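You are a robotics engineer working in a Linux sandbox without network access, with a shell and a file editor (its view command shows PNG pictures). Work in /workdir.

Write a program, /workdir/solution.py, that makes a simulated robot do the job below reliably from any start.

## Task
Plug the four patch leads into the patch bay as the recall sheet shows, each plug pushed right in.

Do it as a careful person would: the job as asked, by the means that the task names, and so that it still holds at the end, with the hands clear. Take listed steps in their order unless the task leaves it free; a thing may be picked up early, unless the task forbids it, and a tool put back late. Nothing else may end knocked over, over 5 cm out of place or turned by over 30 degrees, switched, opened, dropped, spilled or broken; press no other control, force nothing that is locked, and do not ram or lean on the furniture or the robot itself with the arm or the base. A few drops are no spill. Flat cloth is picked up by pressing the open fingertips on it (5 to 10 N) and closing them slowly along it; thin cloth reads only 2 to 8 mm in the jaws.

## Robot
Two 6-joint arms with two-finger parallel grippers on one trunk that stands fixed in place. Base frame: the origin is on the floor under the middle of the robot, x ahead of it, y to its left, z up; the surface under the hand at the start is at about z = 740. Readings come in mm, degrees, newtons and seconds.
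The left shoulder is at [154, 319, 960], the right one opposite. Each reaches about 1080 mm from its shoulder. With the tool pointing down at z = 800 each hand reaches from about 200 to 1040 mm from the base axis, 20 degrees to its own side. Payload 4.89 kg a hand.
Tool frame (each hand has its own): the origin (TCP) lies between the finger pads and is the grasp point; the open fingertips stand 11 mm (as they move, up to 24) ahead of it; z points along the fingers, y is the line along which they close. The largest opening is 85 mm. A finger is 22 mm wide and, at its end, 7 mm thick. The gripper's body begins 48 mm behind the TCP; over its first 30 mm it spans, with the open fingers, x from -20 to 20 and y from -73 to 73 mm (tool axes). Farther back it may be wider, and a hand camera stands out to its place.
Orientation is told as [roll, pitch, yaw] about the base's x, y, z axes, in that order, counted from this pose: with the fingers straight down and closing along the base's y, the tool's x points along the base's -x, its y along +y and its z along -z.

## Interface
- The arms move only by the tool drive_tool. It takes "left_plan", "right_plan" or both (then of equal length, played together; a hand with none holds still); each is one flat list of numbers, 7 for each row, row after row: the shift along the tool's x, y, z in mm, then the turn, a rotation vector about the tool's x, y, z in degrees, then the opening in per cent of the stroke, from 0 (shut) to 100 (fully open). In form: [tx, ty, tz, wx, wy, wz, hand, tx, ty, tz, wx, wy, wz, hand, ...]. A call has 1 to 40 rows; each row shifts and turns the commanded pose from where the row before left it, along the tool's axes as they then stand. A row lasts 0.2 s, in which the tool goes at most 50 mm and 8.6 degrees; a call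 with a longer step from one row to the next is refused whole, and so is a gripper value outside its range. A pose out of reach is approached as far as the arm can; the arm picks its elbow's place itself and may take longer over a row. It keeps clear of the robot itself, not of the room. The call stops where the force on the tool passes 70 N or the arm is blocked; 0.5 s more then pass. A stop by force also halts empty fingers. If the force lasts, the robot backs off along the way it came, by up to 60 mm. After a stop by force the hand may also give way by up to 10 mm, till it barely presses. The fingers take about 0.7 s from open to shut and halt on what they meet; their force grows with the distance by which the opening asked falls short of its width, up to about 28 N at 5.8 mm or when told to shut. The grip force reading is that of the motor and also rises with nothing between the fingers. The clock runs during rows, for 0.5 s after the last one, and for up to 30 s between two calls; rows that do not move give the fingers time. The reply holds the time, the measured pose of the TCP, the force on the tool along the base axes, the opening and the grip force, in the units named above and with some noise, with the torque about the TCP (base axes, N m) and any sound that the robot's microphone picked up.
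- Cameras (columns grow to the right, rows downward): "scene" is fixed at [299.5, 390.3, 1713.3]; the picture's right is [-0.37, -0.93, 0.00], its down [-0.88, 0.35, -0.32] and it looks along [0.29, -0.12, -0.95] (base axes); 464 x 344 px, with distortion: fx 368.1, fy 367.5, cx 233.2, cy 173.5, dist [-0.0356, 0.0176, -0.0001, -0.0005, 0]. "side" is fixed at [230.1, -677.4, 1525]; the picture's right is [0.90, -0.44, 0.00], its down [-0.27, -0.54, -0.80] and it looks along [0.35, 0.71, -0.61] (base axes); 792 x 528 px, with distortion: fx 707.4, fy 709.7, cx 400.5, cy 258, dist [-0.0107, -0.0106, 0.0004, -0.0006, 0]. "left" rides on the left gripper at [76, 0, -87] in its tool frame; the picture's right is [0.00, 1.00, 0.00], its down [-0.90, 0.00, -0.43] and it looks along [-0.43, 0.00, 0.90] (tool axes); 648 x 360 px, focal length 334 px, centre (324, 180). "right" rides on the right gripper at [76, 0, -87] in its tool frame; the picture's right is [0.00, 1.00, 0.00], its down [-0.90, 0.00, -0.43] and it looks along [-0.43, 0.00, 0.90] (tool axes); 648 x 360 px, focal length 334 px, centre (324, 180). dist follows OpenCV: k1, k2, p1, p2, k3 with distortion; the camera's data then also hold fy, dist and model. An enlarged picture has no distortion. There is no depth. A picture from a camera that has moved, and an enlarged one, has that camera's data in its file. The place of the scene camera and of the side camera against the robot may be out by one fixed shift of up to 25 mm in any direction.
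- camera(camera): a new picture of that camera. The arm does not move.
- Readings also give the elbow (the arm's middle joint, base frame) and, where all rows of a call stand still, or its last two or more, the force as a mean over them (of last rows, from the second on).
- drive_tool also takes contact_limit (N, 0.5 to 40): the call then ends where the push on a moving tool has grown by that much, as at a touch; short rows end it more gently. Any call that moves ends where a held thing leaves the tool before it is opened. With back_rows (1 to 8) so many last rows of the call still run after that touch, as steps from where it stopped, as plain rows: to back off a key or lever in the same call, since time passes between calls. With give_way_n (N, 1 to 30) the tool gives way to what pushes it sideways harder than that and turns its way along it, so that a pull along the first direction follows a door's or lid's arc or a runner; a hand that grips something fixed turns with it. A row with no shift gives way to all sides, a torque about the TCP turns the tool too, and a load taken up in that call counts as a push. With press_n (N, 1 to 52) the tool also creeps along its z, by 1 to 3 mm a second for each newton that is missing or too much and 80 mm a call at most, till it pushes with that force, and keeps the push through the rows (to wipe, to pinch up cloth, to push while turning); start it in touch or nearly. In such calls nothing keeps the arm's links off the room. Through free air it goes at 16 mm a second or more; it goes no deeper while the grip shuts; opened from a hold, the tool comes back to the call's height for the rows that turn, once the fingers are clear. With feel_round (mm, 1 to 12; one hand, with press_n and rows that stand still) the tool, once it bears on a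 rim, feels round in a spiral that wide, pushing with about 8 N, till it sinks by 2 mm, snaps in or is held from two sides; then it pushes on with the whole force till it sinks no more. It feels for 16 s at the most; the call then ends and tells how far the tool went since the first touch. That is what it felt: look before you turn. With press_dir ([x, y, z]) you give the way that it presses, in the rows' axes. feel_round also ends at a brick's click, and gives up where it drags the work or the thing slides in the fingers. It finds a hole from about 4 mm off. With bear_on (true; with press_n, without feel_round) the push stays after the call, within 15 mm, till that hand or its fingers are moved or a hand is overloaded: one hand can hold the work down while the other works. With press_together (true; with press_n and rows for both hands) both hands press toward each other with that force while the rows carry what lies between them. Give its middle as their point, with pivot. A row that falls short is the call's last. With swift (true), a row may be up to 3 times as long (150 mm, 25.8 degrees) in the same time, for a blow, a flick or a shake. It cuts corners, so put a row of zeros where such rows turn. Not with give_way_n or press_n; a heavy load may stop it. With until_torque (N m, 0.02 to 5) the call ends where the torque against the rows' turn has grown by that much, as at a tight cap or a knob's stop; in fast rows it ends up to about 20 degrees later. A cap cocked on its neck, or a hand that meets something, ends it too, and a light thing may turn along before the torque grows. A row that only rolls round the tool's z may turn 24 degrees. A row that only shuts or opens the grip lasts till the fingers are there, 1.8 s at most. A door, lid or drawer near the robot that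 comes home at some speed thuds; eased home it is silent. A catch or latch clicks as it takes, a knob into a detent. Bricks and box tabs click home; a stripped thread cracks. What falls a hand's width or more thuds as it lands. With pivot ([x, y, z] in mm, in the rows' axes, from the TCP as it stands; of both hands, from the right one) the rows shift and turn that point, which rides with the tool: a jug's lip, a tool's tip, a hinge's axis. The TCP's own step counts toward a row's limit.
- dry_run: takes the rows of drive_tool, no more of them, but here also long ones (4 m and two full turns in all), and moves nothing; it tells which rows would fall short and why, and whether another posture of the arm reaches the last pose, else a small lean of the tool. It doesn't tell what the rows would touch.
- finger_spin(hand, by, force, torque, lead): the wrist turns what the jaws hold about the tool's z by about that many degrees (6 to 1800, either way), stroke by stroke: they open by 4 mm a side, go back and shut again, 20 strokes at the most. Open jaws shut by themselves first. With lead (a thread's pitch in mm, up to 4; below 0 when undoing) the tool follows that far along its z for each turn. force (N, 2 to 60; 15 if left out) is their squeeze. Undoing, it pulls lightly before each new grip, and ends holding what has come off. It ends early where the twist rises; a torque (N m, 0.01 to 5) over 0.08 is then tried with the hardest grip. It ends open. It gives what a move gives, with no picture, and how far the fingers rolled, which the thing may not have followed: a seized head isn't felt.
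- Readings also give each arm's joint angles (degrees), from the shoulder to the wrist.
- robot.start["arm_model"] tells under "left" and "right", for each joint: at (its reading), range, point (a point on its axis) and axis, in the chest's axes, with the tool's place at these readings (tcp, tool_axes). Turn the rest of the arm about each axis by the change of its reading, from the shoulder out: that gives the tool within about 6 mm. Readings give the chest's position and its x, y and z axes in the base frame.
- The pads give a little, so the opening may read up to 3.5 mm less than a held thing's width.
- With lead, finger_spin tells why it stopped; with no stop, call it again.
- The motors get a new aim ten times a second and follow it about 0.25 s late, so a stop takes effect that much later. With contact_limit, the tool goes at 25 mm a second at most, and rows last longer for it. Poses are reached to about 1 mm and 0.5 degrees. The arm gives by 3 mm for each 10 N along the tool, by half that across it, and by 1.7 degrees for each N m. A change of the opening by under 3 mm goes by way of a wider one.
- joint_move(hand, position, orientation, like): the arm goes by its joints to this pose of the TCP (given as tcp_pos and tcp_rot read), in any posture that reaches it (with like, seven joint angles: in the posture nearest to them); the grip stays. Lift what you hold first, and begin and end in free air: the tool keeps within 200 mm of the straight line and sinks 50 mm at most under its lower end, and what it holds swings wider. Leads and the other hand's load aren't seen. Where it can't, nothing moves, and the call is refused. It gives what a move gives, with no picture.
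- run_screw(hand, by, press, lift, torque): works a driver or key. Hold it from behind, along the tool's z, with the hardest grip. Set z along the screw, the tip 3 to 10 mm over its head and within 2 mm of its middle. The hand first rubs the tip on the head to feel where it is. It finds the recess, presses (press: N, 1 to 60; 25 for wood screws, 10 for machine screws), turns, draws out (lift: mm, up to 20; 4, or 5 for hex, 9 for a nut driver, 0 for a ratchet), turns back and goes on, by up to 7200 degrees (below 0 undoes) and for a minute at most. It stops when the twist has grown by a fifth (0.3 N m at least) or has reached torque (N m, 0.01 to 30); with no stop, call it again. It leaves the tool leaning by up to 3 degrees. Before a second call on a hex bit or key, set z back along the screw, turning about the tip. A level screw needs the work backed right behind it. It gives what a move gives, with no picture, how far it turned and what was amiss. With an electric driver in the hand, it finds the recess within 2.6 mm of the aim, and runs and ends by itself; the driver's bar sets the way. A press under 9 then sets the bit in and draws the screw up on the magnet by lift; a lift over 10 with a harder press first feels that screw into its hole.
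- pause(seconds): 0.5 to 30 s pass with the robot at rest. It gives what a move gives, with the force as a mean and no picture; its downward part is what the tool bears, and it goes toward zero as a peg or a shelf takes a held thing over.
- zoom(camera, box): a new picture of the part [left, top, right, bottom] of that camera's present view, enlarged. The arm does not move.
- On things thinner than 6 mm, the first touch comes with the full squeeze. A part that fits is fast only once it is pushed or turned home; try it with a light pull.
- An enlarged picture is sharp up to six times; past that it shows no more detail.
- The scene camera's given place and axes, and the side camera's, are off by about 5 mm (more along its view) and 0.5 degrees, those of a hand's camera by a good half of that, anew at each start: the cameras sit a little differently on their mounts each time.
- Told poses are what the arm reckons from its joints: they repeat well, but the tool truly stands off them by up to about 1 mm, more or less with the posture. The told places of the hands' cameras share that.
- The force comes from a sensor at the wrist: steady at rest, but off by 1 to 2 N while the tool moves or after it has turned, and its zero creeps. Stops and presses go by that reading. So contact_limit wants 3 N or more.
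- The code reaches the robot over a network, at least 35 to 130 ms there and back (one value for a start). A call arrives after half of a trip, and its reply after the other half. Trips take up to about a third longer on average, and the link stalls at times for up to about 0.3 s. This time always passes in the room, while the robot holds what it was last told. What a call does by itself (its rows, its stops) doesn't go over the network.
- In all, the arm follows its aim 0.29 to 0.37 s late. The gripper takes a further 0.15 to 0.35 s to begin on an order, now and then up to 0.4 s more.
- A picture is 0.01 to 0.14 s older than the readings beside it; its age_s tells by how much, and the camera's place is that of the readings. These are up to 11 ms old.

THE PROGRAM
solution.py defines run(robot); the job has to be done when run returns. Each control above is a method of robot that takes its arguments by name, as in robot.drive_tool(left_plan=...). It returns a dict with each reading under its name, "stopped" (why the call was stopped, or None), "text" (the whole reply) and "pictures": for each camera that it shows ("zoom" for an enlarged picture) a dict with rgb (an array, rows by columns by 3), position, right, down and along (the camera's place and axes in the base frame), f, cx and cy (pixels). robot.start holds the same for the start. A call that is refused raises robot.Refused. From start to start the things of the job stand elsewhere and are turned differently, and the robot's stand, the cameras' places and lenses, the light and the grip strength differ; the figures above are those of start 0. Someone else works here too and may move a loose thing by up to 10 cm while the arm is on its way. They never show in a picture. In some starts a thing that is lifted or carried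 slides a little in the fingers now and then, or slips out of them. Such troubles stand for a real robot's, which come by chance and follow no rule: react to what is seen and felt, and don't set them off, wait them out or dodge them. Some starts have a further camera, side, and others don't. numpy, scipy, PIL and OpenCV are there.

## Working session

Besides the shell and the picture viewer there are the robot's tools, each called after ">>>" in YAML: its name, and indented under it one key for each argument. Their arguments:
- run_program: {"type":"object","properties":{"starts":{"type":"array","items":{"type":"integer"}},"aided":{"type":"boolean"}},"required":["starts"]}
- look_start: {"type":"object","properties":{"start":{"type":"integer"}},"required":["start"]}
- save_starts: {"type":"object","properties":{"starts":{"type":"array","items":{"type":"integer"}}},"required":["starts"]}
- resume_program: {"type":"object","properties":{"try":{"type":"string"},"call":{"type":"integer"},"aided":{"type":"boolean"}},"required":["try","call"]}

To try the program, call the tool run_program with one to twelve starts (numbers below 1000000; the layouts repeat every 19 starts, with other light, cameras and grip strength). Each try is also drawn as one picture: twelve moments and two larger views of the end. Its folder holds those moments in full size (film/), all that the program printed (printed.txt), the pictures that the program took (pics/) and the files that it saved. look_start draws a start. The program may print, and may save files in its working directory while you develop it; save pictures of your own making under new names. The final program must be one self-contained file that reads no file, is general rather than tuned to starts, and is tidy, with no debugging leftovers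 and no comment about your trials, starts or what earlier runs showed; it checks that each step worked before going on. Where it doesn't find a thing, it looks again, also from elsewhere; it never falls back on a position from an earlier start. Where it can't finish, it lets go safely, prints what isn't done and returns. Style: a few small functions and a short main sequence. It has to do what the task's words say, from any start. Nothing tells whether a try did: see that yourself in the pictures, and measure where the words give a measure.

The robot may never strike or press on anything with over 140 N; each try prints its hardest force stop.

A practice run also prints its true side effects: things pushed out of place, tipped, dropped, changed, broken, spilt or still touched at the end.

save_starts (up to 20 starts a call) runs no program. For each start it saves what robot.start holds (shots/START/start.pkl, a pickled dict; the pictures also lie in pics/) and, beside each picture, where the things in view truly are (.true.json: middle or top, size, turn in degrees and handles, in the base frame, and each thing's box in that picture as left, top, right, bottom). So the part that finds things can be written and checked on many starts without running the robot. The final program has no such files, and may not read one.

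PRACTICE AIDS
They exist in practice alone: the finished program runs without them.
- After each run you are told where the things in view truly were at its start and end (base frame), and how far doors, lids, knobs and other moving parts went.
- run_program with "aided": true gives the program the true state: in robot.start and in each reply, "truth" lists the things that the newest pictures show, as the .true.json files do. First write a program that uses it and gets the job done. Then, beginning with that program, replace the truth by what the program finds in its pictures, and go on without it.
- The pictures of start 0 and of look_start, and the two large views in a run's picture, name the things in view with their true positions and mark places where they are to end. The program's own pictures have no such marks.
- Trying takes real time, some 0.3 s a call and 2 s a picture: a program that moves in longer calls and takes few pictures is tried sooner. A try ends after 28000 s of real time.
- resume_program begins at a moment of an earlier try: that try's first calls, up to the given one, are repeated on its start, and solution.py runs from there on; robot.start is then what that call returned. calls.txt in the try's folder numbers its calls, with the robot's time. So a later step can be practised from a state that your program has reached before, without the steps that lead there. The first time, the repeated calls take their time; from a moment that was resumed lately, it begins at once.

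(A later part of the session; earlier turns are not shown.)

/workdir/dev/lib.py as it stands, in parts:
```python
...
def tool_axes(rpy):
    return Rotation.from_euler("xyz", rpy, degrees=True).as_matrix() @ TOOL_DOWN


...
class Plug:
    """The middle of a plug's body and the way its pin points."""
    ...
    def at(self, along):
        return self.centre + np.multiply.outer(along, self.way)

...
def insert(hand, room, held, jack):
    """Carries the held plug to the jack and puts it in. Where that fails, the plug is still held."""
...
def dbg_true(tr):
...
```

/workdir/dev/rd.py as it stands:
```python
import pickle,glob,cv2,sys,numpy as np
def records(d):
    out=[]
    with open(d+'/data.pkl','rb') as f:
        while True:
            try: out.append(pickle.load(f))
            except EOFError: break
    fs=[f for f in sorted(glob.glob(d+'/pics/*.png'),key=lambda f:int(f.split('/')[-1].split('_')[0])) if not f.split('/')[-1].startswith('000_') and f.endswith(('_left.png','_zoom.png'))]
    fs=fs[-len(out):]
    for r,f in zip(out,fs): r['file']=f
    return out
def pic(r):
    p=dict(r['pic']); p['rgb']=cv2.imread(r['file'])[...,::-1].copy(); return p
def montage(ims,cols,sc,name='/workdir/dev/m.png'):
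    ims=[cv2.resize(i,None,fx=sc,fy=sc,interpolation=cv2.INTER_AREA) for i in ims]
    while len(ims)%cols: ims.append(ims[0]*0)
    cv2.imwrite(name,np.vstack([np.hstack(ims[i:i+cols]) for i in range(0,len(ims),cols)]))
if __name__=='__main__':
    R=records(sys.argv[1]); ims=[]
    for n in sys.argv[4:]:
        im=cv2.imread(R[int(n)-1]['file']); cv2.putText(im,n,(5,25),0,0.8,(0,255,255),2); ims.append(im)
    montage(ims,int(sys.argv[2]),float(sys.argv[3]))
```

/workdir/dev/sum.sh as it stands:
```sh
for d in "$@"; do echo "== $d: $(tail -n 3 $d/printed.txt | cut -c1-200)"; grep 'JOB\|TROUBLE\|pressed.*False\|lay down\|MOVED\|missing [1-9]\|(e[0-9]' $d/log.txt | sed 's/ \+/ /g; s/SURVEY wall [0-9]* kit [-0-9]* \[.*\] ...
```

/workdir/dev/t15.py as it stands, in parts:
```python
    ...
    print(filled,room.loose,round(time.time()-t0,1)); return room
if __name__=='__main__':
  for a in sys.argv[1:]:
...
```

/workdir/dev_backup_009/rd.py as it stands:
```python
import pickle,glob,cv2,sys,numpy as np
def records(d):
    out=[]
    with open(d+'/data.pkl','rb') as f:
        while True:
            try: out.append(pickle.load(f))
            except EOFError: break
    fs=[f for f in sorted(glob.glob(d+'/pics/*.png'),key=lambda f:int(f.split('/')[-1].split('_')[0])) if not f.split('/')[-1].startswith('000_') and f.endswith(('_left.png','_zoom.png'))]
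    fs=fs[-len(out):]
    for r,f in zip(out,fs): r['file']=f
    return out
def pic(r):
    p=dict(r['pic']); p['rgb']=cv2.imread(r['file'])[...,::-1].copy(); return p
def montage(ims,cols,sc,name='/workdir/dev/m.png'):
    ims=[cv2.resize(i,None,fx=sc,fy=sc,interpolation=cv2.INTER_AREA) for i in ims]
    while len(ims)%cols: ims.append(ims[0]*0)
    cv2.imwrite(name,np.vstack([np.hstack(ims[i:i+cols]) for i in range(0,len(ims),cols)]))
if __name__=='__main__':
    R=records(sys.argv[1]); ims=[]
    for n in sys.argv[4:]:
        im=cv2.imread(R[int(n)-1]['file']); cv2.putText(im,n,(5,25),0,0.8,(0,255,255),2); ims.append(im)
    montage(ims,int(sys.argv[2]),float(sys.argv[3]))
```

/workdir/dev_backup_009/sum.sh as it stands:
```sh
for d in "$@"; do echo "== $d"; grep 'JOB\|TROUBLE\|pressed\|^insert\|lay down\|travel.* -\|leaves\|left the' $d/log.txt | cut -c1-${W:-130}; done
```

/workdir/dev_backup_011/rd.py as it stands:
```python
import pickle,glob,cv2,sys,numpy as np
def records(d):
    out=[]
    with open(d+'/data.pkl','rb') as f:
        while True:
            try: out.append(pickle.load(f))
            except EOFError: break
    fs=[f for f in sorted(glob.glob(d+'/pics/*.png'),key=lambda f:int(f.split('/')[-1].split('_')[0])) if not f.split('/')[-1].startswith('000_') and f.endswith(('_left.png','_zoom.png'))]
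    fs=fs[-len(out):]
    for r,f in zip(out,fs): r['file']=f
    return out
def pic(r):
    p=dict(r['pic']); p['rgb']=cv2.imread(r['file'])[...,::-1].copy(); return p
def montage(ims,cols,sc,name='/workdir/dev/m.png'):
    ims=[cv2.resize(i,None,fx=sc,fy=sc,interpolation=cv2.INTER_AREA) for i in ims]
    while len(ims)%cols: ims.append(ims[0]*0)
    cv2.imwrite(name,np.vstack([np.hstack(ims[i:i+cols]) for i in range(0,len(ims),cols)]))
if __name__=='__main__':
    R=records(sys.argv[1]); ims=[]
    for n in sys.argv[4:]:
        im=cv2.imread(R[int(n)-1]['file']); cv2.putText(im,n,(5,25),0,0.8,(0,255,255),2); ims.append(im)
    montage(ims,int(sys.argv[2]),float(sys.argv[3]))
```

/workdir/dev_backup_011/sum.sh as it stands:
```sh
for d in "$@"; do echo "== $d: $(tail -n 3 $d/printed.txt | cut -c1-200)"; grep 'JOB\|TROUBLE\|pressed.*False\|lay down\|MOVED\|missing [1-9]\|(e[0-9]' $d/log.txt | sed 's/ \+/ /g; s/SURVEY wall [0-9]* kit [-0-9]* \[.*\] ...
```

>>> run_program:
  starts: [0,13]
  aided: true

```text
start 0: the program ran to its end; ended at 1729 s after 591 calls; force stops 0; side effects: none; picture: runs/012_start0/film.png
truly, at the start (base frame, mm): red patch lead middle [734.0, 390.0, 744.0]; red plug middle [623.0, 363.0, 748.0], turned -152.0 degrees; red plug middle [619.0, 410.0, 747.0], turned 114.0 degrees; yellow patch lead middle [792.0, 533.0, 744.0]; yellow plug middle [694.0, 473.0, 747.0], turned -98.0 degrees; yellow plug middle [677.0, 518.0, 747.0], turned 124.0 degrees; blue patch lead middle [584.0, 335.0, 744.0]; blue plug middle [596.0, 221.0, 747.0], turned -119.0 degrees; blue plug middle [548.0, 226.0, 747.0], turned 156.0 degrees; green patch lead middle [537.0, 201.0, 744.0]; green plug middle [528.0, 85.0,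 747.0], turned -67.0 degrees; green plug middle [482.0, 99.0, 747.0], turned -105.0 degrees; slider cap middle [540.0, -50.0, 747.0], turned -90.0 degrees; thumb nut middle [475.0, -50.0, 747.0], turned 90.0 degrees; oscillator module middle [670.0, -50.0, 763.0], turned -90.0 degrees; thumb nut middle [540.0, -105.0, 747.0], turned 90.0 degrees
truly, at the end (base frame, mm): red patch lead middle [669.0, 209.0, 841.0]; red plug middle [571.0, 243.0, 757.0], turned 34.0 degrees; red plug middle [673.0, 281.0, 796.0], turned 18.0 degrees; yellow patch lead middle [615.0, 337.0, 806.0]; yellow plug middle [685.0, 246.0, 796.0], turned -18.0 degrees; yellow plug middle [492.0, 421.0, 748.0], turned -148.0 degrees; blue patch lead middle [719.0, 190.0, 883.0]; blue plug middle [655.0, 196.0, 796.0], turned 53.0 degrees; blue plug middle [697.0, 211.0, 796.0], turned 20.0 degrees; green patch lead middle [680.0, 204.0, 890.0]; green plug middle [631.0, 266.0, 796.0], turned 30.0 degrees; green plug middle [720.0, 141.0, 796.0], turned 18.0 degrees; power board middle [535.0, -315.0, 747.0], turned -88.0 degrees; thumb nut middle [475.0, -160.0, 747.0], turned 90.0 degrees
Not done: no plug is home in BASS, CH 3, MIC, COMP

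start 13: the program ran to its end; ended at 1076 s after 398 calls; force stops 0; side effects: none; picture: runs/012_start13/film.png
truly, at the start (base frame, mm): red patch lead middle [908.0, 314.0, 744.0]; red plug middle [795.0, 289.0, 747.0], turned -115.0 degrees; red plug middle [795.0, 337.0, 747.0], turned -130.0 degrees; yellow patch lead middle [834.0, 513.0, 744.0]; yellow plug middle [728.0, 467.0, 747.0], turned -106.0 degrees; yellow plug middle [718.0, 514.0, 747.0], turned 116.0 degrees; blue patch lead middle [707.0, 180.0, 744.0]; blue plug middle [728.0, 67.0, 747.0], turned -129.0 degrees; blue plug middle [680.0, 68.0, 747.0], turned -176.0 degrees; green patch lead middle [653.0, 90.0, 744.0]; green plug middle [660.0, -28.0, 747.0], turned -23.0 degrees; green plug middle [615.0, -13.0, 747.0], turned -59.0 degrees; thumb nut middle [625.0, -100.0, 747.0], turned 90.0 degrees; knob middle [625.0, -155.0, 748.0], turned -90.0 degrees; slider cap middle [690.0, -100.0, 747.0], turned -90.0 degrees; thumb nut middle [690.0, -155.0, 747.0], turned 90.0 degrees
truly, at the end (base frame, mm): red patch lead middle [879.0, 179.0, 888.0]; red plug middle [820.0, 166.0, 796.0], turned 15.0 degrees; red plug middle [852.0, 213.0, 796.0], turned 14.0 degrees; yellow patch lead middle [824.0, 144.0, 824.0]; yellow plug middle [862.0, 177.0, 796.0], turned 44.0 degrees; yellow plug middle [848.0, 59.0, 796.0], turned 22.0 degrees; blue patch lead middle [877.0, 177.0, 877.0]; blue plug middle [871.0, 142.0, 796.0], turned 16.0 degrees; blue plug middle [829.0, 130.0, 796.0], turned -42.0 degrees; green patch lead middle [870.0, 144.0, 889.0]; green plug middle [810.0, 202.0, 796.0], turned -4.0 degrees; green plug middle [891.0, 70.0, 796.0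], turned 12.0 degrees; patch bay middle [850.0, 136.0, 766.0], turned -75.0 degrees; slider cap middle [690.0, -100.0, 747.0], turned -90.0 degrees; thumb nut middle [625.0, -100.0, 747.0], turned 90.0 degrees; oscillator module middle [820.0, -100.0, 763.0], turned -90.0 degrees
All four leads are plugged in.
```

```bash
cd /workdir; W=130 sh dev/sum.sh runs/012_start13; W=130 sh dev/sum.sh runs/012_start0 | head -70
```

```text
== runs/012_start13: All four leads are plugged in.
JOB KEYS <blue [729.2 78.8 747. ] [ -2. -100. -0.] q0.96> (45, 0, 0, 6.3) True False 1.0
JOB CH 1 <blue [716.8 154.9 759. ] [-86. -28. -42.] q0.94> (45, 0, 0, 8.5) True False 0.1
JOB AMP <green [618.4 -2.5 747. ] [-31. -95. -0.] q1.00> (45, 0, 0, 6.3) True False 0.9
JOB BASS <yellow [740.4 469.1 747. ] [-99. -14. -0.] q0.94> (210, 30, 0, 6.3) False False 8.5
lay down at <yellow [675.9 226.6 747. ] [-71. -71. 0.] q1.00>
JOB BASS <yellow [671.3 224.4 747. ] [-70. -71. -0.] q0.99> (45, 0, 0, 6.3) True False 0.9
  seen r98 r96 y91(e6) g100 missing 0
JOB BASS <yellow [862.5 178.1 805.1] [ -0. -0. -100.] q1.00> (45, 0, 25, 8.5) True False 0.4
  seen r98 r97 y73(e7) g100 missing 0
JOB BASS <yellow [862.5 178.1 805.1] [ -0. -0. -100.] q1.00> (55, 0, 70, 8.5) True False 1.0
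JOB CH 3 <yellow [732.6 211.2 748.8] [-84. -50. -22.] q0.97> (35, -15, 8, 8.5) True False 2.1
TROUBLE no entry
TROUBLE no entry
lay down at <yellow [675.9 76.6 747. ] [-71. -71. 0.] q1.00>
JOB CH 3 <yellow [741.7 131.9 750.5] [-79. -60. -14.] q0.98> (35, 0, 8, 8.5) True False 1.1
JOB MIC <red [807.6 337.5 747. ] [-100. -5. 0.] q0.97> (-30, 0, 0, 6.3) False False 6.3
lay down at <red [705.9 346.6 747. ] [-100. 0. 0.] q1.00>
JOB MIC <red [704.6 346.7 747. ] [-99. -12. -0.] q0.99> (45, 0, 0, 6.3) True False 1.5
JOB COMP <red [744.5 159.2 767.2] [-76. 29. -58.] q1.00> (45, -15, -8, 8.5) True False 0.7
JOB ECHO <green [788.5 39.4 769.3] [-74. 26. -62.] q1.00> (45, 0, -8, 8.5) True False 0.8
== runs/012_start0: Not done: no plug is home in BASS, CH 3, MIC, COMP
  seen r95 r94 y91(e7) y91(e7) b99 b97 g100 g100 missing 0
JOB KEYS <blue [549.7 236.3 747. ] [-13. -99. 0.] q0.99> (45, 0, 0, 6.3) True False 1.0
  seen r96 r96 y92(e6) y92(e6) b98 g100 g100 missing 0
JOB CH 1 <blue [637.8 127.6 768.4] [-80. 3. -60.] q0.98> (45, 0, 8, 8.5) True False 0.1
  seen r96 r93 y93(e7) y92(e7) g100 g100 missing 0
JOB AMP <green [484.9 108.7 747. ] [-28. -96. 0.] q1.00> (45, 0, 0, 6.3) True False 0.8
  seen r96 r96 y91(e7) y91(e7) g100 missing 0
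JOB BASS <yellow [708.8 477.1 747. ] [-96. -29. -0.] q0.91> (-30, 0, 0, 6.3) False False 6.9
lay down at <yellow [542.3 287.4 747. ] [-71. -71. 0.] q1.00>
JOB BASS <yellow [539.9 287.5 747. ] [-85. -53. -0.] q0.98> (45, 0, 0, 6.3) True False 1.1
JOB CH 3 <yellow [617.9 288. 753.8] [-92. -28. -29.] q0.96> (35, -30, 25, 8.5) True False 2.0
TROUBLE the plug didn't come up with the fingers
JOB CH 3 <yellow [618.4 290.5 751.4] [-94. -19. -27.] q0.93> (35, -30, 8, 8.5) True False 4.4
TROUBLE no entry
TROUBLE no entry
lay down at <yellow [542.3 137.4 747. ] [-71. -71. 0.] q1.00>
JOB CH 3 <yellow [608.7 151.4 754.3] [-88. -43. -22.] q0.96> (35, 0, 25, 8.5) True False 1.4
pressed [0.7 0.1 3.4] False
JOB push home CH 3 [-98. -20.1 -0. ] 0.025340676467843055
JOB MIC <red [632.1 409.2 747. ] [-100. -5. 0.] q0.95> (45, 0, 0, 6.3) True False 0.8
JOB COMP <red [630.3 245.2 768.7] [-76. 18. -63.] q0.98> (45, 0, -25, 8.5) True False 1.3
TROUBLE no entry
TROUBLE no entry
lay down at <red [572.3 167.4 747. ] [ -0. -100. 0.] q1.00>
TROUBLE the hand was stopped on its way
JOB COMP <red [626.9 193. 780.1] [-48. -15. -87.] q0.99> (45, 0, 0, 8.5) True False 0.6
TROUBLE no entry
TROUBLE the hand got caught as it drew back
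BAY MOVED [717.3 197.4 790.9] 11.577337071397427 -> [709.5 201.4 790. ] 9.544303033473579
JOB push home COMP [-87. -49.3 -0. ] 0.35452162076209204
JOB ECHO <green [635.7 99.1 768.6] [-73. 32. -61.] q1.00> (45, 0, -8, 8.5) True False 0.8
TROUBLE the hand got caught as it drew back
BAY MOVED [709.5 201.4 790. ] 9.544303033473579 -> [700.3 197. 790. ] 5.218809391693284
JOB push home ECHO [-82.1 57. -0. ] 0.7935673228539429
JOB COMP <red [675. 231.9 805.5] [ -0. -0. -100.] q1.00> (35, 0, -8, 8.5) True False 3.4
lay down at <red [495.3 227. 747. ] [-100. 0. 0.] q1.00>
  seen r94 r72(e99) missing 0
JOB MIC <red [588.4 219.8 765.4] [-72. 44. -55.] q0.94> (45, 0, -8, 8.5) False False 5.3
lay down at <red [525.3 257. 747. ] [-71. 71. 0.] q1.00>
JOB CH 3 <yellow [685.1 121.4 805.5] [ -0. -0. -100.] q1.00> (45, 0, 0, 8.5) True False 0.6
TROUBLE no entry
TROUBLE no entry
lay down at <yellow [489.2 81.7 747. ] [ -0. -100. 0.] q1.00>
BAY MOVED [694.2 201.7 790. ] 5.218809391693284 -> [676.4 202.1 790. ] 18.45012660488747
  seen r96 r91 y97 y75(e10) missing 0
JOB BASS <yellow [526.1 130.4 749.8] [-95. -28. -15.] q0.97> (55, -30, 8, 6.3) True False 3.6
TROUBLE no entry
TROUBLE no entry
lay down at <yellow [471.4 292.1 747. ] [-71. -71. 0.] q1.00>
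  seen r99 y97 y87 missing 1
JOB BASS <yellow [472.9 294.3 751.5] [-99. -4. -13.] q0.97> (55, 15, 0, 8.5) True False 3.0
TROUBLE no entry
TROUBLE no entry
lay down at <yellow [471.4 442.1 747. ] [-71. 71. 0.] q1.00>
```

View /workdir/runs/012_start0/film.png

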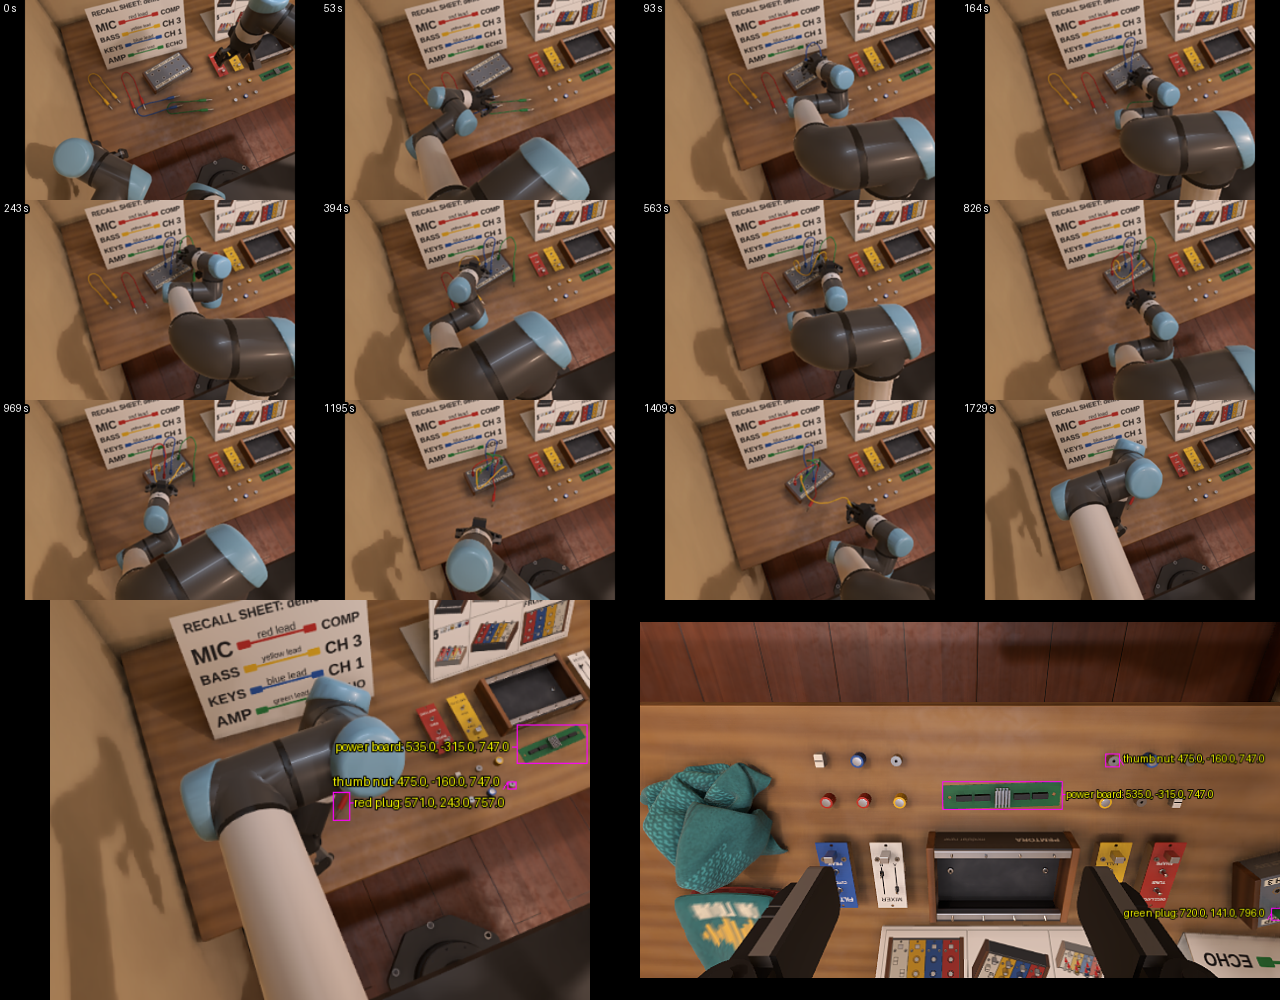

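```bash
cd /workdir && L=runs/012_start13/log.txt; cl(){ sed 's/ \+/ /g; s/(left hand): the force on the tool changed.*/TOUCH/; s/\[ /[/g' | cut -c1-${1:-210}; }; grep -n 'JOB\|hanging\|insert \|option\|in hand\|pressed\|standing\|aim\|TROUBLE' $L | cl 170 | sed -n 1,75p
```

```text
32: option <blue [680.1 80.7 747. ] [-2. -100. 0.] q0.99> KEYS (55, 0, 0, 6.3) True False 2.68
33: option <blue [729.2 78.8 747. ] [-2. -100. -0.] q0.96> KEYS (45, 0, 0, 6.3) True False 1.63
34:JOB KEYS <blue [729.2 78.8 747. ] [-2. -100. -0.] q0.96> (45, 0, 0, 6.3) True False 1.0
44:insert KEYS back [-96.5 -26.1 -0. ] 0.0
49:hanging 35.0 -0.038839764488505 [-130. 50. 0.]
55:aim [-0.3 -0.2 0. ] 9
57:in hand: expected <blue [-2.3 0. 23.8] [71. 0. 71.] q1.00> seen <blue [-0.5 0. 25.3] [71. 0. 71.] q2.68>
60:pressed [-1.2 -0.9 -1.8] True
64:standing blue 0.0 0.97
82: option <blue [716.8 154.9 759. ] [-86. -28. -42.] q0.94> CH 1 (45, 0, 0, 8.5) True False 0.98
83:JOB CH 1 <blue [716.8 154.9 759. ] [-86. -28. -42.] q0.94> (45, 0, 0, 8.5) True False 0.1
93:insert CH 1 back [-96.5 -26.1 -0. ] 0.0
98:aim [-0.2 -0.1 0. ] 9
100:in hand: expected <blue [-0.7 0. 22.2] [71. 0. 71.] q1.00> seen <blue [0.8 0. 22.7] [71. 0. 71.] q2.72>
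103:pressed [-1.2 -0.8 -0.6] True
107:standing blue 0.5 1.0
125: option <green [663.9 -17.2 747. ] [-30. -95. -0.] q1.00> AMP (45, 0, 0, 6.3) True False 1.25
126: option <green [618.4 -2.5 747. ] [-31. -95. -0.] q1.00> AMP (45, 0, 0, 6.3) True False 0.86
127:JOB AMP <green [618.4 -2.5 747. ] [-31. -95. -0.] q1.00> (45, 0, 0, 6.3) True False 0.9
137:insert AMP back [-96.5 -26.1 -0. ] 0.0
142:hanging 16.0 -73.97525972175646 [-130. -24. 0.]
148:aim [0.1 -0.2 0. ] 4
150:in hand: expected <green [-2.3 0. 23.8] [71. 0. 71.] q1.00> seen <green [-0.6 0. 24.9] [71. 0. 71.] q2.96>
153:pressed [-1.6 -0.5 -1.4] True
157:standing green 0.0 0.96
175: option <yellow [740.4 469.1 747. ] [-99. -14. -0.] q0.94> BASS (210, 30, 0, 6.3) False False 9.48
176: option <green [788.7 39.4 769.3] [-74. 26. -62.] q1.00> ECHO (35, 0, 0, 8.5) True False 0.84
177:JOB BASS <yellow [740.4 469.1 747. ] [-99. -14. -0.] q0.94> (210, 30, 0, 6.3) False False 8.5
210: option <yellow [671.3 224.4 747. ] [-70. -71. -0.] q0.99> BASS (45, 0, 0, 6.3) True False 1.09
211: option <yellow [674.3 462.4 747. ] [-67. 74. 0.] q0.90> BASS (45, -15, 0, 6.3) True False 3.71
212:JOB BASS <yellow [671.3 224.4 747. ] [-70. -71. -0.] q0.99> (45, 0, 0, 6.3) True False 0.9
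222:insert BASS back [-96.6 25.7 -0. ] 0.38690452448816376
227:hanging 27.0 114.26877905398075 [-130. 50. 0.]
233:aim [0.2 -0.2 0. ] 7
235:in hand: expected <yellow [-2.3 0. 23.8] [71. 0. 71.] q1.00> seen <yellow [1. 0. 26.2] [71. 0. 71.] q2.98>
238:pressed [-1.3 -0.3 -1.4] True
242:standing yellow 0.5 0.98
260: option <yellow [754.6 231. 749.9] [-94. -21. -26.] q0.91> CH 3 (35, 0, 0, 14.0) False True 10.76
261: option <yellow [862.5 178.1 805.1] [-0. -0. -100.] q1.00> BASS (45, 0, 25, 8.5) True False 6.41
262:JOB BASS <yellow [862.5 178.1 805.1] [-0. -0. -100.] q1.00> (45, 0, 25, 8.5) True False 0.4
272:insert BASS back [-96.6 25.7 -0. ] 0.40460766783903146
277:hanging 41.0 113.00887965956089 [-130. 50. 0.]
283:aim [-0.4 -0.1 0. ] 6
285:in hand: expected <yellow [-0.7 0. 22.2] [71. 0. 71.] q1.00> seen <yellow [0.7 0. 21.9] [71. 0. 71.] q3.00>
288:pressed [-1.4 -0.2 -1.1] True
292:standing yellow 0.5 0.98
310: option <yellow [784.8 240.6 757.8] [-90. -23. -38.] q0.73> CH 3 (35, 0, 0, 14.0) False True 12.63
311: option <yellow [862.5 178.1 805.1] [-0. -0. -100.] q1.00> BASS (55, 0, 70, 8.5) True False 7.04
312:JOB BASS <yellow [862.5 178.1 805.1] [-0. -0. -100.] q1.00> (55, 0, 70, 8.5) True False 1.0
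322:insert BASS back [-96.6 25.7 -0. ] 0.44400361359501117
327:hanging 18.0 112.4170501129524 [-130. 50. 0.]
333:aim [0.2 -0.2 0. ] 7
335:in hand: expected <yellow [-2.4 0. 21.5] [57. 0. 82.] q1.00> seen <yellow [-2. 0. 22.] [57. 0. 82.] q2.94>
338:pressed [-2.2 0.4 -0.6] True
342:standing yellow 1.0 0.98
360: option <yellow [732.6 211.2 748.8] [-84. -50. -22.] q0.97> CH 3 (35, -15, 8, 8.5) True False 2.46
361:JOB CH 3 <yellow [732.6 211.2 748.8] [-84. -50. -22.] q0.97> (35, -15, 8, 8.5) True False 2.1
371:insert CH 3 back [-96.5 -26.1 -0. ] 0.007150383793329489
376:aim [-0. 0. 0.] 5
378:in hand: expected <yellow [1.3 0. 22.3] [82. 0. 57.] q1.00> seen <yellow [5.7 0. 25.4] [82. 0. 57.] q2.90>
384:TROUBLE no entry
386:insert CH 3 back [-96.6 25.7 -0. ] 0.36
391:aim [-0. -0.3 0. ] 3
393:in hand: expected <yellow [1.3 0. 22.3] [82. 0. 57.] q1.00> seen <yellow [3.1 0. 23.5] [82. 0. 57.] q2.98>
399:TROUBLE no entry
424: option <yellow [741.7 131.9 750.5] [-79. -60. -14.] q0.98> CH 3 (35, 0, 8, 8.5) True False 1.44
425:JOB CH 3 <yellow [741.7 131.9 750.5] [-79. -60. -14.] q0.98> (35, 0, 8, 8.5) True False 1.1
435:insert CH 3 back [-96.5 -26.1 -0. ] 1.0071503837933296
440:aim [-0.6 -0.3 0. ] 5
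442:in hand: expected <yellow [1.3 0. 22.3] [82. 0. 57.] q1.00> seen <yellow [4.8 0. 24.7] [82. 0. 57.] q2.98>
445:pressed [-1.5 -0.4 -1.5] True
449:standing yellow 1.0 1.0
467: option <red [808.4 289.9 747. ] [-100. -3. 0.] q0.98> MIC (-30, 0, 0, 6.3) False False 7.04
468: option <red [807.6 337.5 747. ] [-100. -5. 0.] q0.97> MIC (-30, 0, 0, 6.3) False False 6.73
469:JOB MIC <red [807.6 337.5 747. ] [-100. -5. 0.] q0.97> (-30, 0, 0, 6.3) False False 6.3
```

```bash
cd /workdir && cl(){ sed 's/ \+/ /g; s/(left hand): the force on the tool changed.*/TOUCH/; s/\[ /[/g' | cut -c1-${1:-210}; }; L=runs/012_start13/log.txt; sed -n '362,384p' $L | cl 330; grep -n 'picture' $L | awk -F'[: ]+' '$1>225 && $1<400 {printf "%s:%s ", $1, $3}'
```

```text
travel 0 47.4
 . 601.5 l [723. 216.8 966.4] [-4.7 20.7 12.2] F [-0.5 0.2 1.8] w 32.0 0.0 [] 
 . 607.8 l [721.7 217.3 836.3] [-4.4 21.1 12.7] F [-0.2 0.1 -0.8] w 32.0 0.1 ['contact_limit'] 
 picture 67
close look <yellow [732.6 211.2 748.8] [-84. -50. -22.] q0.97> -> <yellow [732.2 210.9 749.4] [-84. -50. -23.] q0.97> 0.95054746 true <yellow [728.3 208.1 749.2] [-86. -49. -14.] q1.00>
 . 611.5 l [737.9 216.1 777.7] [-4.4 19.5 12.6] F [0. 0.2 0.8] w 32.0 0.1 ['contact_limit'] 
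 . 613.1 l [740.2 215.8 769.8] [-4.1 20. 12.7] F [0. -0.3 -0.3] w 32.0 0.0 ['contact_limit'] 
 . 614.6 l [740.3 216.4 770.7] [-4. 20. 12.9] F [-0.7 1.7 1. ] w 14.5 23.0 [] 
 . 618.3 l [729.8 216.8 838.7] [-4.1 20. 12.7] F [0.2 0.1 -0.5] w 14.0 22.6 ['contact_limit'] 
insert CH 3 back [-96.5 -26.1 -0. ] 0.007150383793329489
travel 0 24.6
 . 627.3 l [735.3 28.6 860.4] [0. -54.9 15.3] F [1.1 2.2 -1.7] w 14.0 22.7 ['contact_limit'] 
 . 632.3 l [832.6 54.6 860. ] [-0.6 -55.3 15.3] F [-0.2 0.2 -0.3] w 14.0 23.0 ['contact_limit'] 
 picture 68
aim [-0. 0. 0.] 5
 picture 69
in hand: expected <yellow [1.3 0. 22.3] [82. 0. 57.] q1.00> seen <yellow [5.7 0. 25.4] [82. 0. 57.] q2.90>
 . 633.9 l [832.8 55.1 856.7] [0.4 -55. 14.9] F [0. 0.1 0.5] w 14.0 22.7 ['contact_limit'] 
 . 651.4 l [835. 49.1 850.4] [1.3 -55.6 11.9] F [1. 4.9 8.7] w 14.5 22.6 ['press_n', 'press_dir', 'feel_round'] ['the left tool went since the first touch: [2.2, -5.7, -3.3]']
 . 653.1 l [834. 47. 850.6] [0.5 -54.9 12.3] F [-0.2 0.4 0.5] w 14.0 22.4 ['press_n', 'press_dir'] 
 . 655.1 l [833.8 47.1 860.2] [0.5 -54.9 12.3] F [-0.7 -0.6 -0.4] w 14.0 23.3 ['contact_limit'] 
 . 656.5 l [832.7 55. 860. ] [0.4 -54.9 14.6] F [0.4 0.1 0.5] w 14.0 23.0 ['contact_limit'] 
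TROUBLE no entry
226:41 232:42 234:43 241:44 247:45 250:46 253:47 256:48 266:49 276:50 282:51 284:52 291:53 297:54 300:55 303:56 306:57 316:58 326:59 332:60 334:61 341:62 347:63 350:64 353:65 356:66 365:67 375:68 377:69 390:70 392:71 
```

```bash
cd /workdir && python3 dev/rd.py runs/012_start13 3 0.8 41 44 47 50 56 65 67 68 69; python3 - <<'EOF'
import sys; sys.path.insert(0,'/workdir/dev')
from surv import *
R=records('runs/012_start13')
for n in (67,68,69,70,71):
    r=R[n-1]; A=tool_axes(r['rpy'])
    for t in r['truth']:
        if t['name']=='yellow plug': print(n,(np.array(t['centre'])-r['position'])@A,t['tilt'])
    for p in dbg_true(r['truth']):
        if p.colour=='yellow': print('   ',(p.centre-r['position'])@A,p.way@A*100)
EOF
```

```text
67 [-134.1  -69.6   -3.2] 0
67 [-28.4  -6.4  84.4] 82
    [-131.1  -70.2  -11.1] [-36.    7.2  93. ]
    [-35.5  -4.2  80.2] [ 83.2 -24.9  49.5]
68 [ 18.1 111.2  85.1] 0
68 [14.1 -0.5 28.9] 8
    [ 6.4 -0.4 25.2] [90.1 -1.3 43.5]
69 [ 18.1 111.2  85.1] 0
69 [14.1 -0.5 28.9] 8
    [ 6.4 -0.4 25.2] [90.1 -1.3 43.5]
70 [ 52.7 117.6  35. ] 0
70 [11.2  0.2 27.5] 10
    [ 3.4 -0.1 24. ] [91.6  3.6 40.1]
71 [ 52.7 117.6  35. ] 0
71 [11.2  0.2 27.5] 10
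    [ 3.4 -0.1 24. ] [91.6  3.6 40.1]
```

View /workdir/dev/m.png

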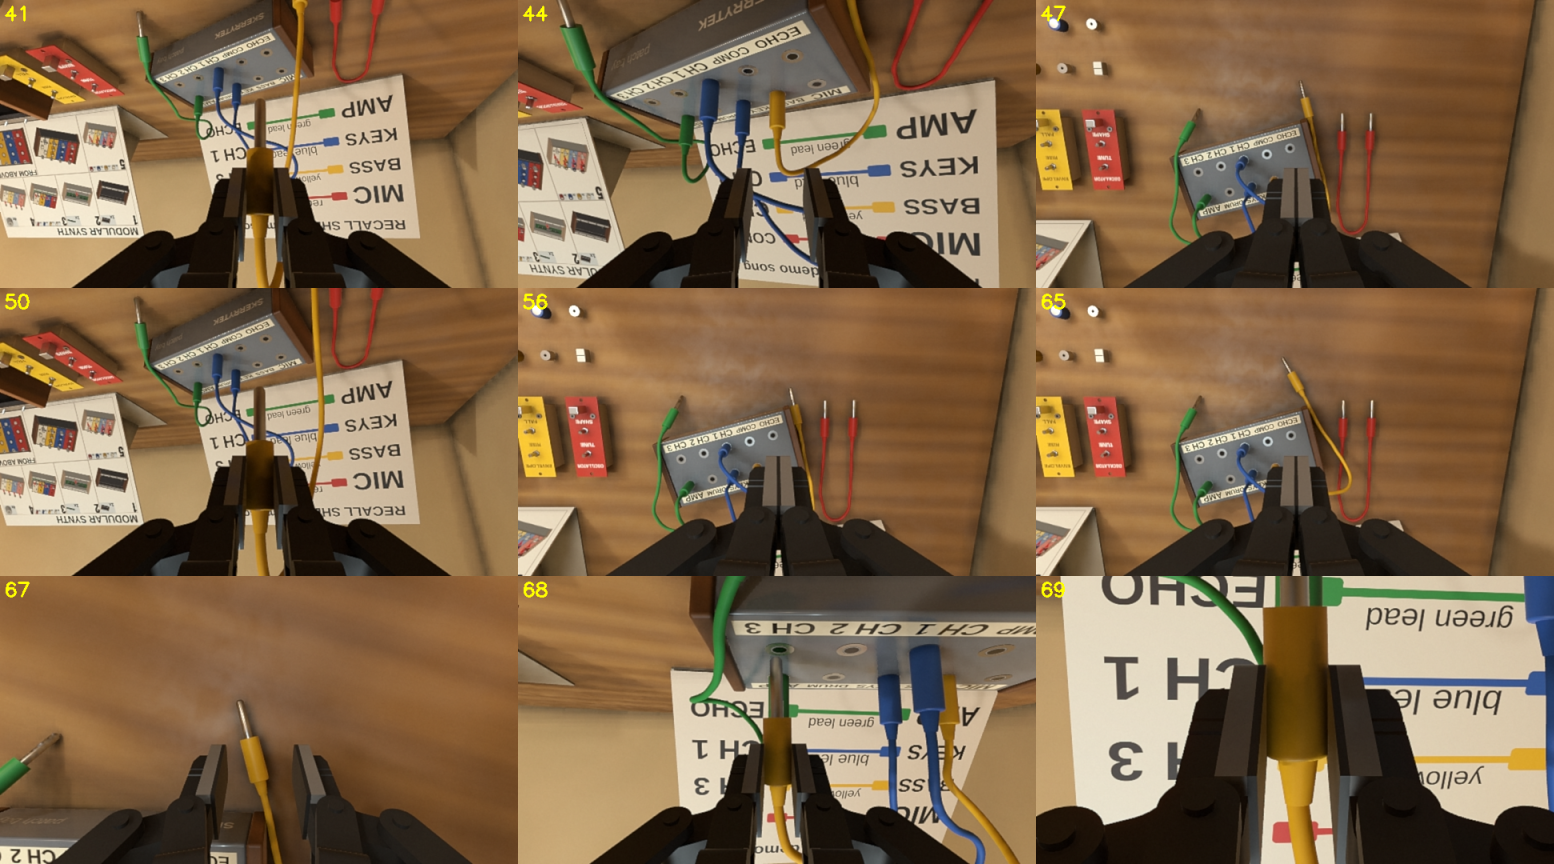

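```bash
cd /workdir/dev && cat > t17.py <<'EOF'
from surv import *
import sys
num=lambda s:[float(x) for x in re.findall(r'-?\d+\.?\d*',s)]
def parse(s):
    m=re.search(r'<(\w+) \[(.*?)\] \[(.*?)\] q([-\d.]+)>',s); return Plug(m[1],num(m[2]),num(m[3]),float(m[4]))
def cases(d):
    R=records(d); L=open(d+'/log.txt').read().split('\n'); out=[]
    for i,l in enumerate(L):
        if l.startswith('JOB') and 'push' not in l: job=l
        if l.startswith('close look'): cl=l
        if l.startswith('   picture'): n=int(l.split()[1])
        if l.startswith('in hand'):
            exp,seen=parse(l),parse(l[l.index('seen'):]); r=R[n-1]; A=tool_axes(r['rpy'])
            T=[Plug(p.colour,(p.centre-r['position'])@A,p.way@A) for p in dbg_true(r['truth']) if p.colour==exp.colour]
            T=[p for p in T if np.linalg.norm(p.centre-exp.centre)<25]
            res=next((x for x in L[i:] if x.startswith(('pressed','TROUBLE'))),'')
            feel=next((x for x in L[i:i+4] if 'feel_round' in x),'')
            out.append(dict(n=n,r=r,R=R,exp=exp,seen=seen,true=T[0] if T else None,job=job,cl=cl,res=res,feel=feel))
    return out
ang=lambda p:np.degrees(np.arctan2(p.way[2],p.way[0]))
if __name__=='__main__':
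  for d in sys.argv[1:]:
    print(d)
    for c in cases(d):
        t=c['true']; j=c['job']; st=re.search(r'\(.*\)',j)[0]; p=parse(c['cl'][c['cl'].index('->'):]); pt=parse(c['cl'][c['cl'].index('true'):])
        w=re.search(r'first touch: (\[.*?\])',c['feel'])
        if t is None: print('  no truth',j[:14]); continue
        e=t.at(44.5)-c['seen'].at(44.5); tw=np.cross([0,1,0],c['seen'].way)
        print(f"  {c['n']:3d} {j[4:9]} {p.colour[0]} {st:20s} lay {np.degrees(np.arcsin(p.way[2])):5.1f} true {np.degrees(np.arcsin(pt.way[2])):5.1f} | pitch err {ang(t)-ang(c['exp']):5.1f} yaw {np.degrees(t.way[1]):4.1f} tip toward {e@tw:5.1f} y {e[1]:4.1f} along {e@c['seen'].way:4.1f} slid {(t.centre-c['exp'].centre)@t.way:4.1f} q{c['seen'].quality:.1f} {w and w[1]} {'ok' if 'True' in c['res'] else c['res'][:7]}")
EOF
python3 t17.py ../runs/010_* ../runs/012_*
```

```text
../runs/010_start0
   11 KEYS  b (45, 0, 0, 6.3)      lay  -1.7 true   0.0 | pitch err  -1.3 yaw  2.1 tip toward  -0.7 y  2.2 along  0.7 slid  3.1 q3.0 [-1.4, 0.3, -13.5] ok
../runs/010_start1
   11 KEYS  b (45, 0, 0, 6.3)      lay  -0.0 true   0.0 | pitch err  -0.3 yaw  0.3 tip toward  -0.1 y  0.3 along -0.5 slid  1.5 q2.8 [-1.8, 0.3, -29.0] ok
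   19 CH 1  b (55, 0, 45, 8.5)     lay -47.1 true -45.7 | pitch err  -2.1 yaw -0.3 tip toward  -1.4 y -0.6 along  1.0 slid  2.0 q2.6 [-5.5, 0.8, -30.3] ok
   27 AMP < g (45, 0, 0, 6.3)      lay   0.6 true   0.0 | pitch err  -0.4 yaw  0.2 tip toward   0.4 y -0.3 along  0.2 slid  1.7 q3.0 [-1.7, 0.1, -19.7] ok
   35 BASS  y (45, -30, 0, 6.3)    lay  -1.7 true   0.0 | pitch err   1.4 yaw -0.8 tip toward  -1.4 y -0.9 along  0.5 slid  6.9 q2.9 [-1.1, 0.6, -19.5] ok
   47 MIC < r (45, 0, 0, 6.3)      lay  -0.6 true   0.0 | pitch err  -0.3 yaw  1.8 tip toward  -0.3 y  1.6 along -0.1 slid  1.8 q3.0 [-1.9, 0.6, -19.6] ok
   60 COMP  r (45, 0, 8, 8.5)      lay -36.8 true -36.4 | pitch err  -1.8 yaw -0.5 tip toward   1.7 y -1.0 along  0.0 slid  1.1 q3.0 [-1.6, 0.2, -12.8] ok
   68 ECHO  g (45, 0, 25, 8.5)     lay -40.6 true -40.6 | pitch err  -1.6 yaw -0.4 tip toward   1.0 y -0.1 along -0.0 slid  1.6 q2.9 [-2.1, 0.7, -28.5] ok
../runs/010_start13
  no truth JOB KEYS <blue
   36 CH 1  b (45, 0, -25, 8.5)    lay -35.6 true -34.1 | pitch err  -0.3 yaw -0.1 tip toward  -1.4 y  0.1 along  1.5 slid  1.9 q2.6 [-2.6, 0.4, -28.9] ok
   49 BASS  y (45, 0, 0, 6.3)      lay   1.1 true   0.0 | pitch err   1.2 yaw  2.1 tip toward  -3.1 y  1.2 along  1.5 slid  5.4 q2.9 [-2.3, 0.4, -20.2] ok
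  no truth JOB MIC <red [
../runs/012_start0
   12 KEYS  b (45, 0, 0, 6.3)      lay  -2.3 true   0.0 | pitch err  -1.7 yaw -1.1 tip toward   1.7 y -0.4 along  1.2 slid  3.1 q3.0 [-0.6, -0.2, -19.2] ok
   20 CH 1  b (45, 0, 8, 8.5)      lay -36.9 true -34.0 | pitch err  -3.8 yaw -1.0 tip toward   2.4 y -0.7 along  0.8 slid  1.9 q3.0 [-2.0, -0.6, -19.1] ok
   29 AMP < g (45, 0, 0, 6.3)      lay   0.6 true   0.0 | pitch err   0.0 yaw  0.0 tip toward   0.8 y  0.7 along  0.7 slid  1.9 q3.0 [0.4, 0.0, -18.1] ok
  no truth JOB BASS <yell
   56 CH 3  y (35, -30, 8, 8.5)    lay -14.5 true  -8.6 | pitch err  -9.2 yaw -4.8 tip toward   5.1 y -5.0 along  1.0 slid  9.7 q2.4 [-0.1, -5.6, -3.0] TROUBLE
   58 CH 3  y (35, -30, 8, 8.5)    lay -14.5 true  -8.6 | pitch err  -9.8 yaw  2.1 tip toward   4.3 y  2.2 along  1.0 slid  6.0 q3.0 [1.8, -4.9, -5.6] TROUBLE
   65 CH 3  y (35, 0, 25, 8.5)     lay -16.2 true -12.1 | pitch err  -4.6 yaw  1.0 tip toward   4.0 y  0.6 along  1.0 slid  3.2 q2.9 [1.7, 1.1, -18.3] pressed
  no truth JOB MIC <red [
  no truth JOB COMP <red 
   97 COMP  r (45, 0, 0, 8.5)      lay -60.0 true -58.4 | pitch err  -1.0 yaw  1.6 tip toward   0.3 y  1.0 along  1.6 slid  1.9 q3.0 [-1.5, 0.6, -18.5] ok
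  110 ECHO  g (45, 0, -8, 8.5)     lay -38.2 true -36.2 | pitch err  -3.7 yaw -0.0 tip toward   1.5 y  0.1 along  1.8 slid  2.7 q2.9 [-1.6, 0.0, -10.6] ok
  134 CH 3  y (45, 0, 0, 8.5)      lay -84.1 true -90.0 | pitch err -23.4 yaw  0.7 tip toward  19.3 y  0.9 along -1.7 slid  3.1 q2.7 [4.9, -2.9, -6.9] TROUBLE
  137 CH 3  y (45, 0, 0, 8.5)      lay -84.1 true -90.0 | pitch err -40.3 yaw  0.1 tip toward  29.7 y -0.1 along -9.7 slid  2.6 q2.6 [-5.2, -6.3, -24.8] TROUBLE
../runs/012_start13
  no truth JOB KEYS <blue
   20 CH 1  b (45, 0, 0, 8.5)      lay -22.9 true -20.5 | pitch err   0.4 yaw  1.3 tip toward   0.1 y  0.9 along  1.0 slid  2.4 q2.7 [-0.9, -0.3, -12.7] ok
  no truth JOB AMP <green
  no truth JOB BASS <yell
   52 BASS  y (45, 0, 25, 8.5)     lay -84.7 true -90.0 | pitch err  -3.8 yaw  0.8 tip toward   2.9 y  0.6 along  0.7 slid  1.6 q3.0 [-2.3, -0.1, -29.1] ok
   61 BASS  y (55, 0, 70, 8.5)     lay -88.3 true -90.0 | pitch err  -0.7 yaw  1.7 tip toward  -1.0 y  1.1 along  1.6 slid  2.3 q2.9 [-1.9, 0.6, -19.4] ok
   69 CH 3  y (35, -15, 8, 8.5)    lay -13.2 true  -8.1 | pitch err  -9.0 yaw -0.8 tip toward   7.6 y -1.0 along -0.1 slid  5.9 q2.9 [2.2, -5.7, -3.3] TROUBLE
   71 CH 3  y (35, -15, 8, 8.5)    lay -13.2 true  -8.1 | pitch err -11.2 yaw  2.1 tip toward   8.4 y  1.5 along -0.3 slid  2.6 q3.0 [-4.7, -3.4, -6.9] TROUBLE
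   78 CH 3  y (35, 0, 8, 8.5)      lay  -9.8 true  -8.0 | pitch err  -1.4 yaw  0.5 tip toward   1.3 y  0.3 along  0.4 slid  4.7 q3.0 [-1.7, -0.2, -18.8] ok
   92 MIC < r (45, 0, 0, 6.3)      lay  -0.0 true   0.0 | pitch err   0.3 yaw -0.1 tip toward  -0.5 y -0.3 along  0.6 slid  3.8 q2.6 [-1.0, 0.2, -21.2] ok
  no truth JOB COMP <red 
  108 ECHO  g (45, 0, -8, 8.5)     lay -37.8 true -36.3 | pitch err  -1.9 yaw  0.0 tip toward   1.5 y -0.2 along  0.6 slid  1.7 q2.8 [-1.2, -0.1, -12.9] ok
```

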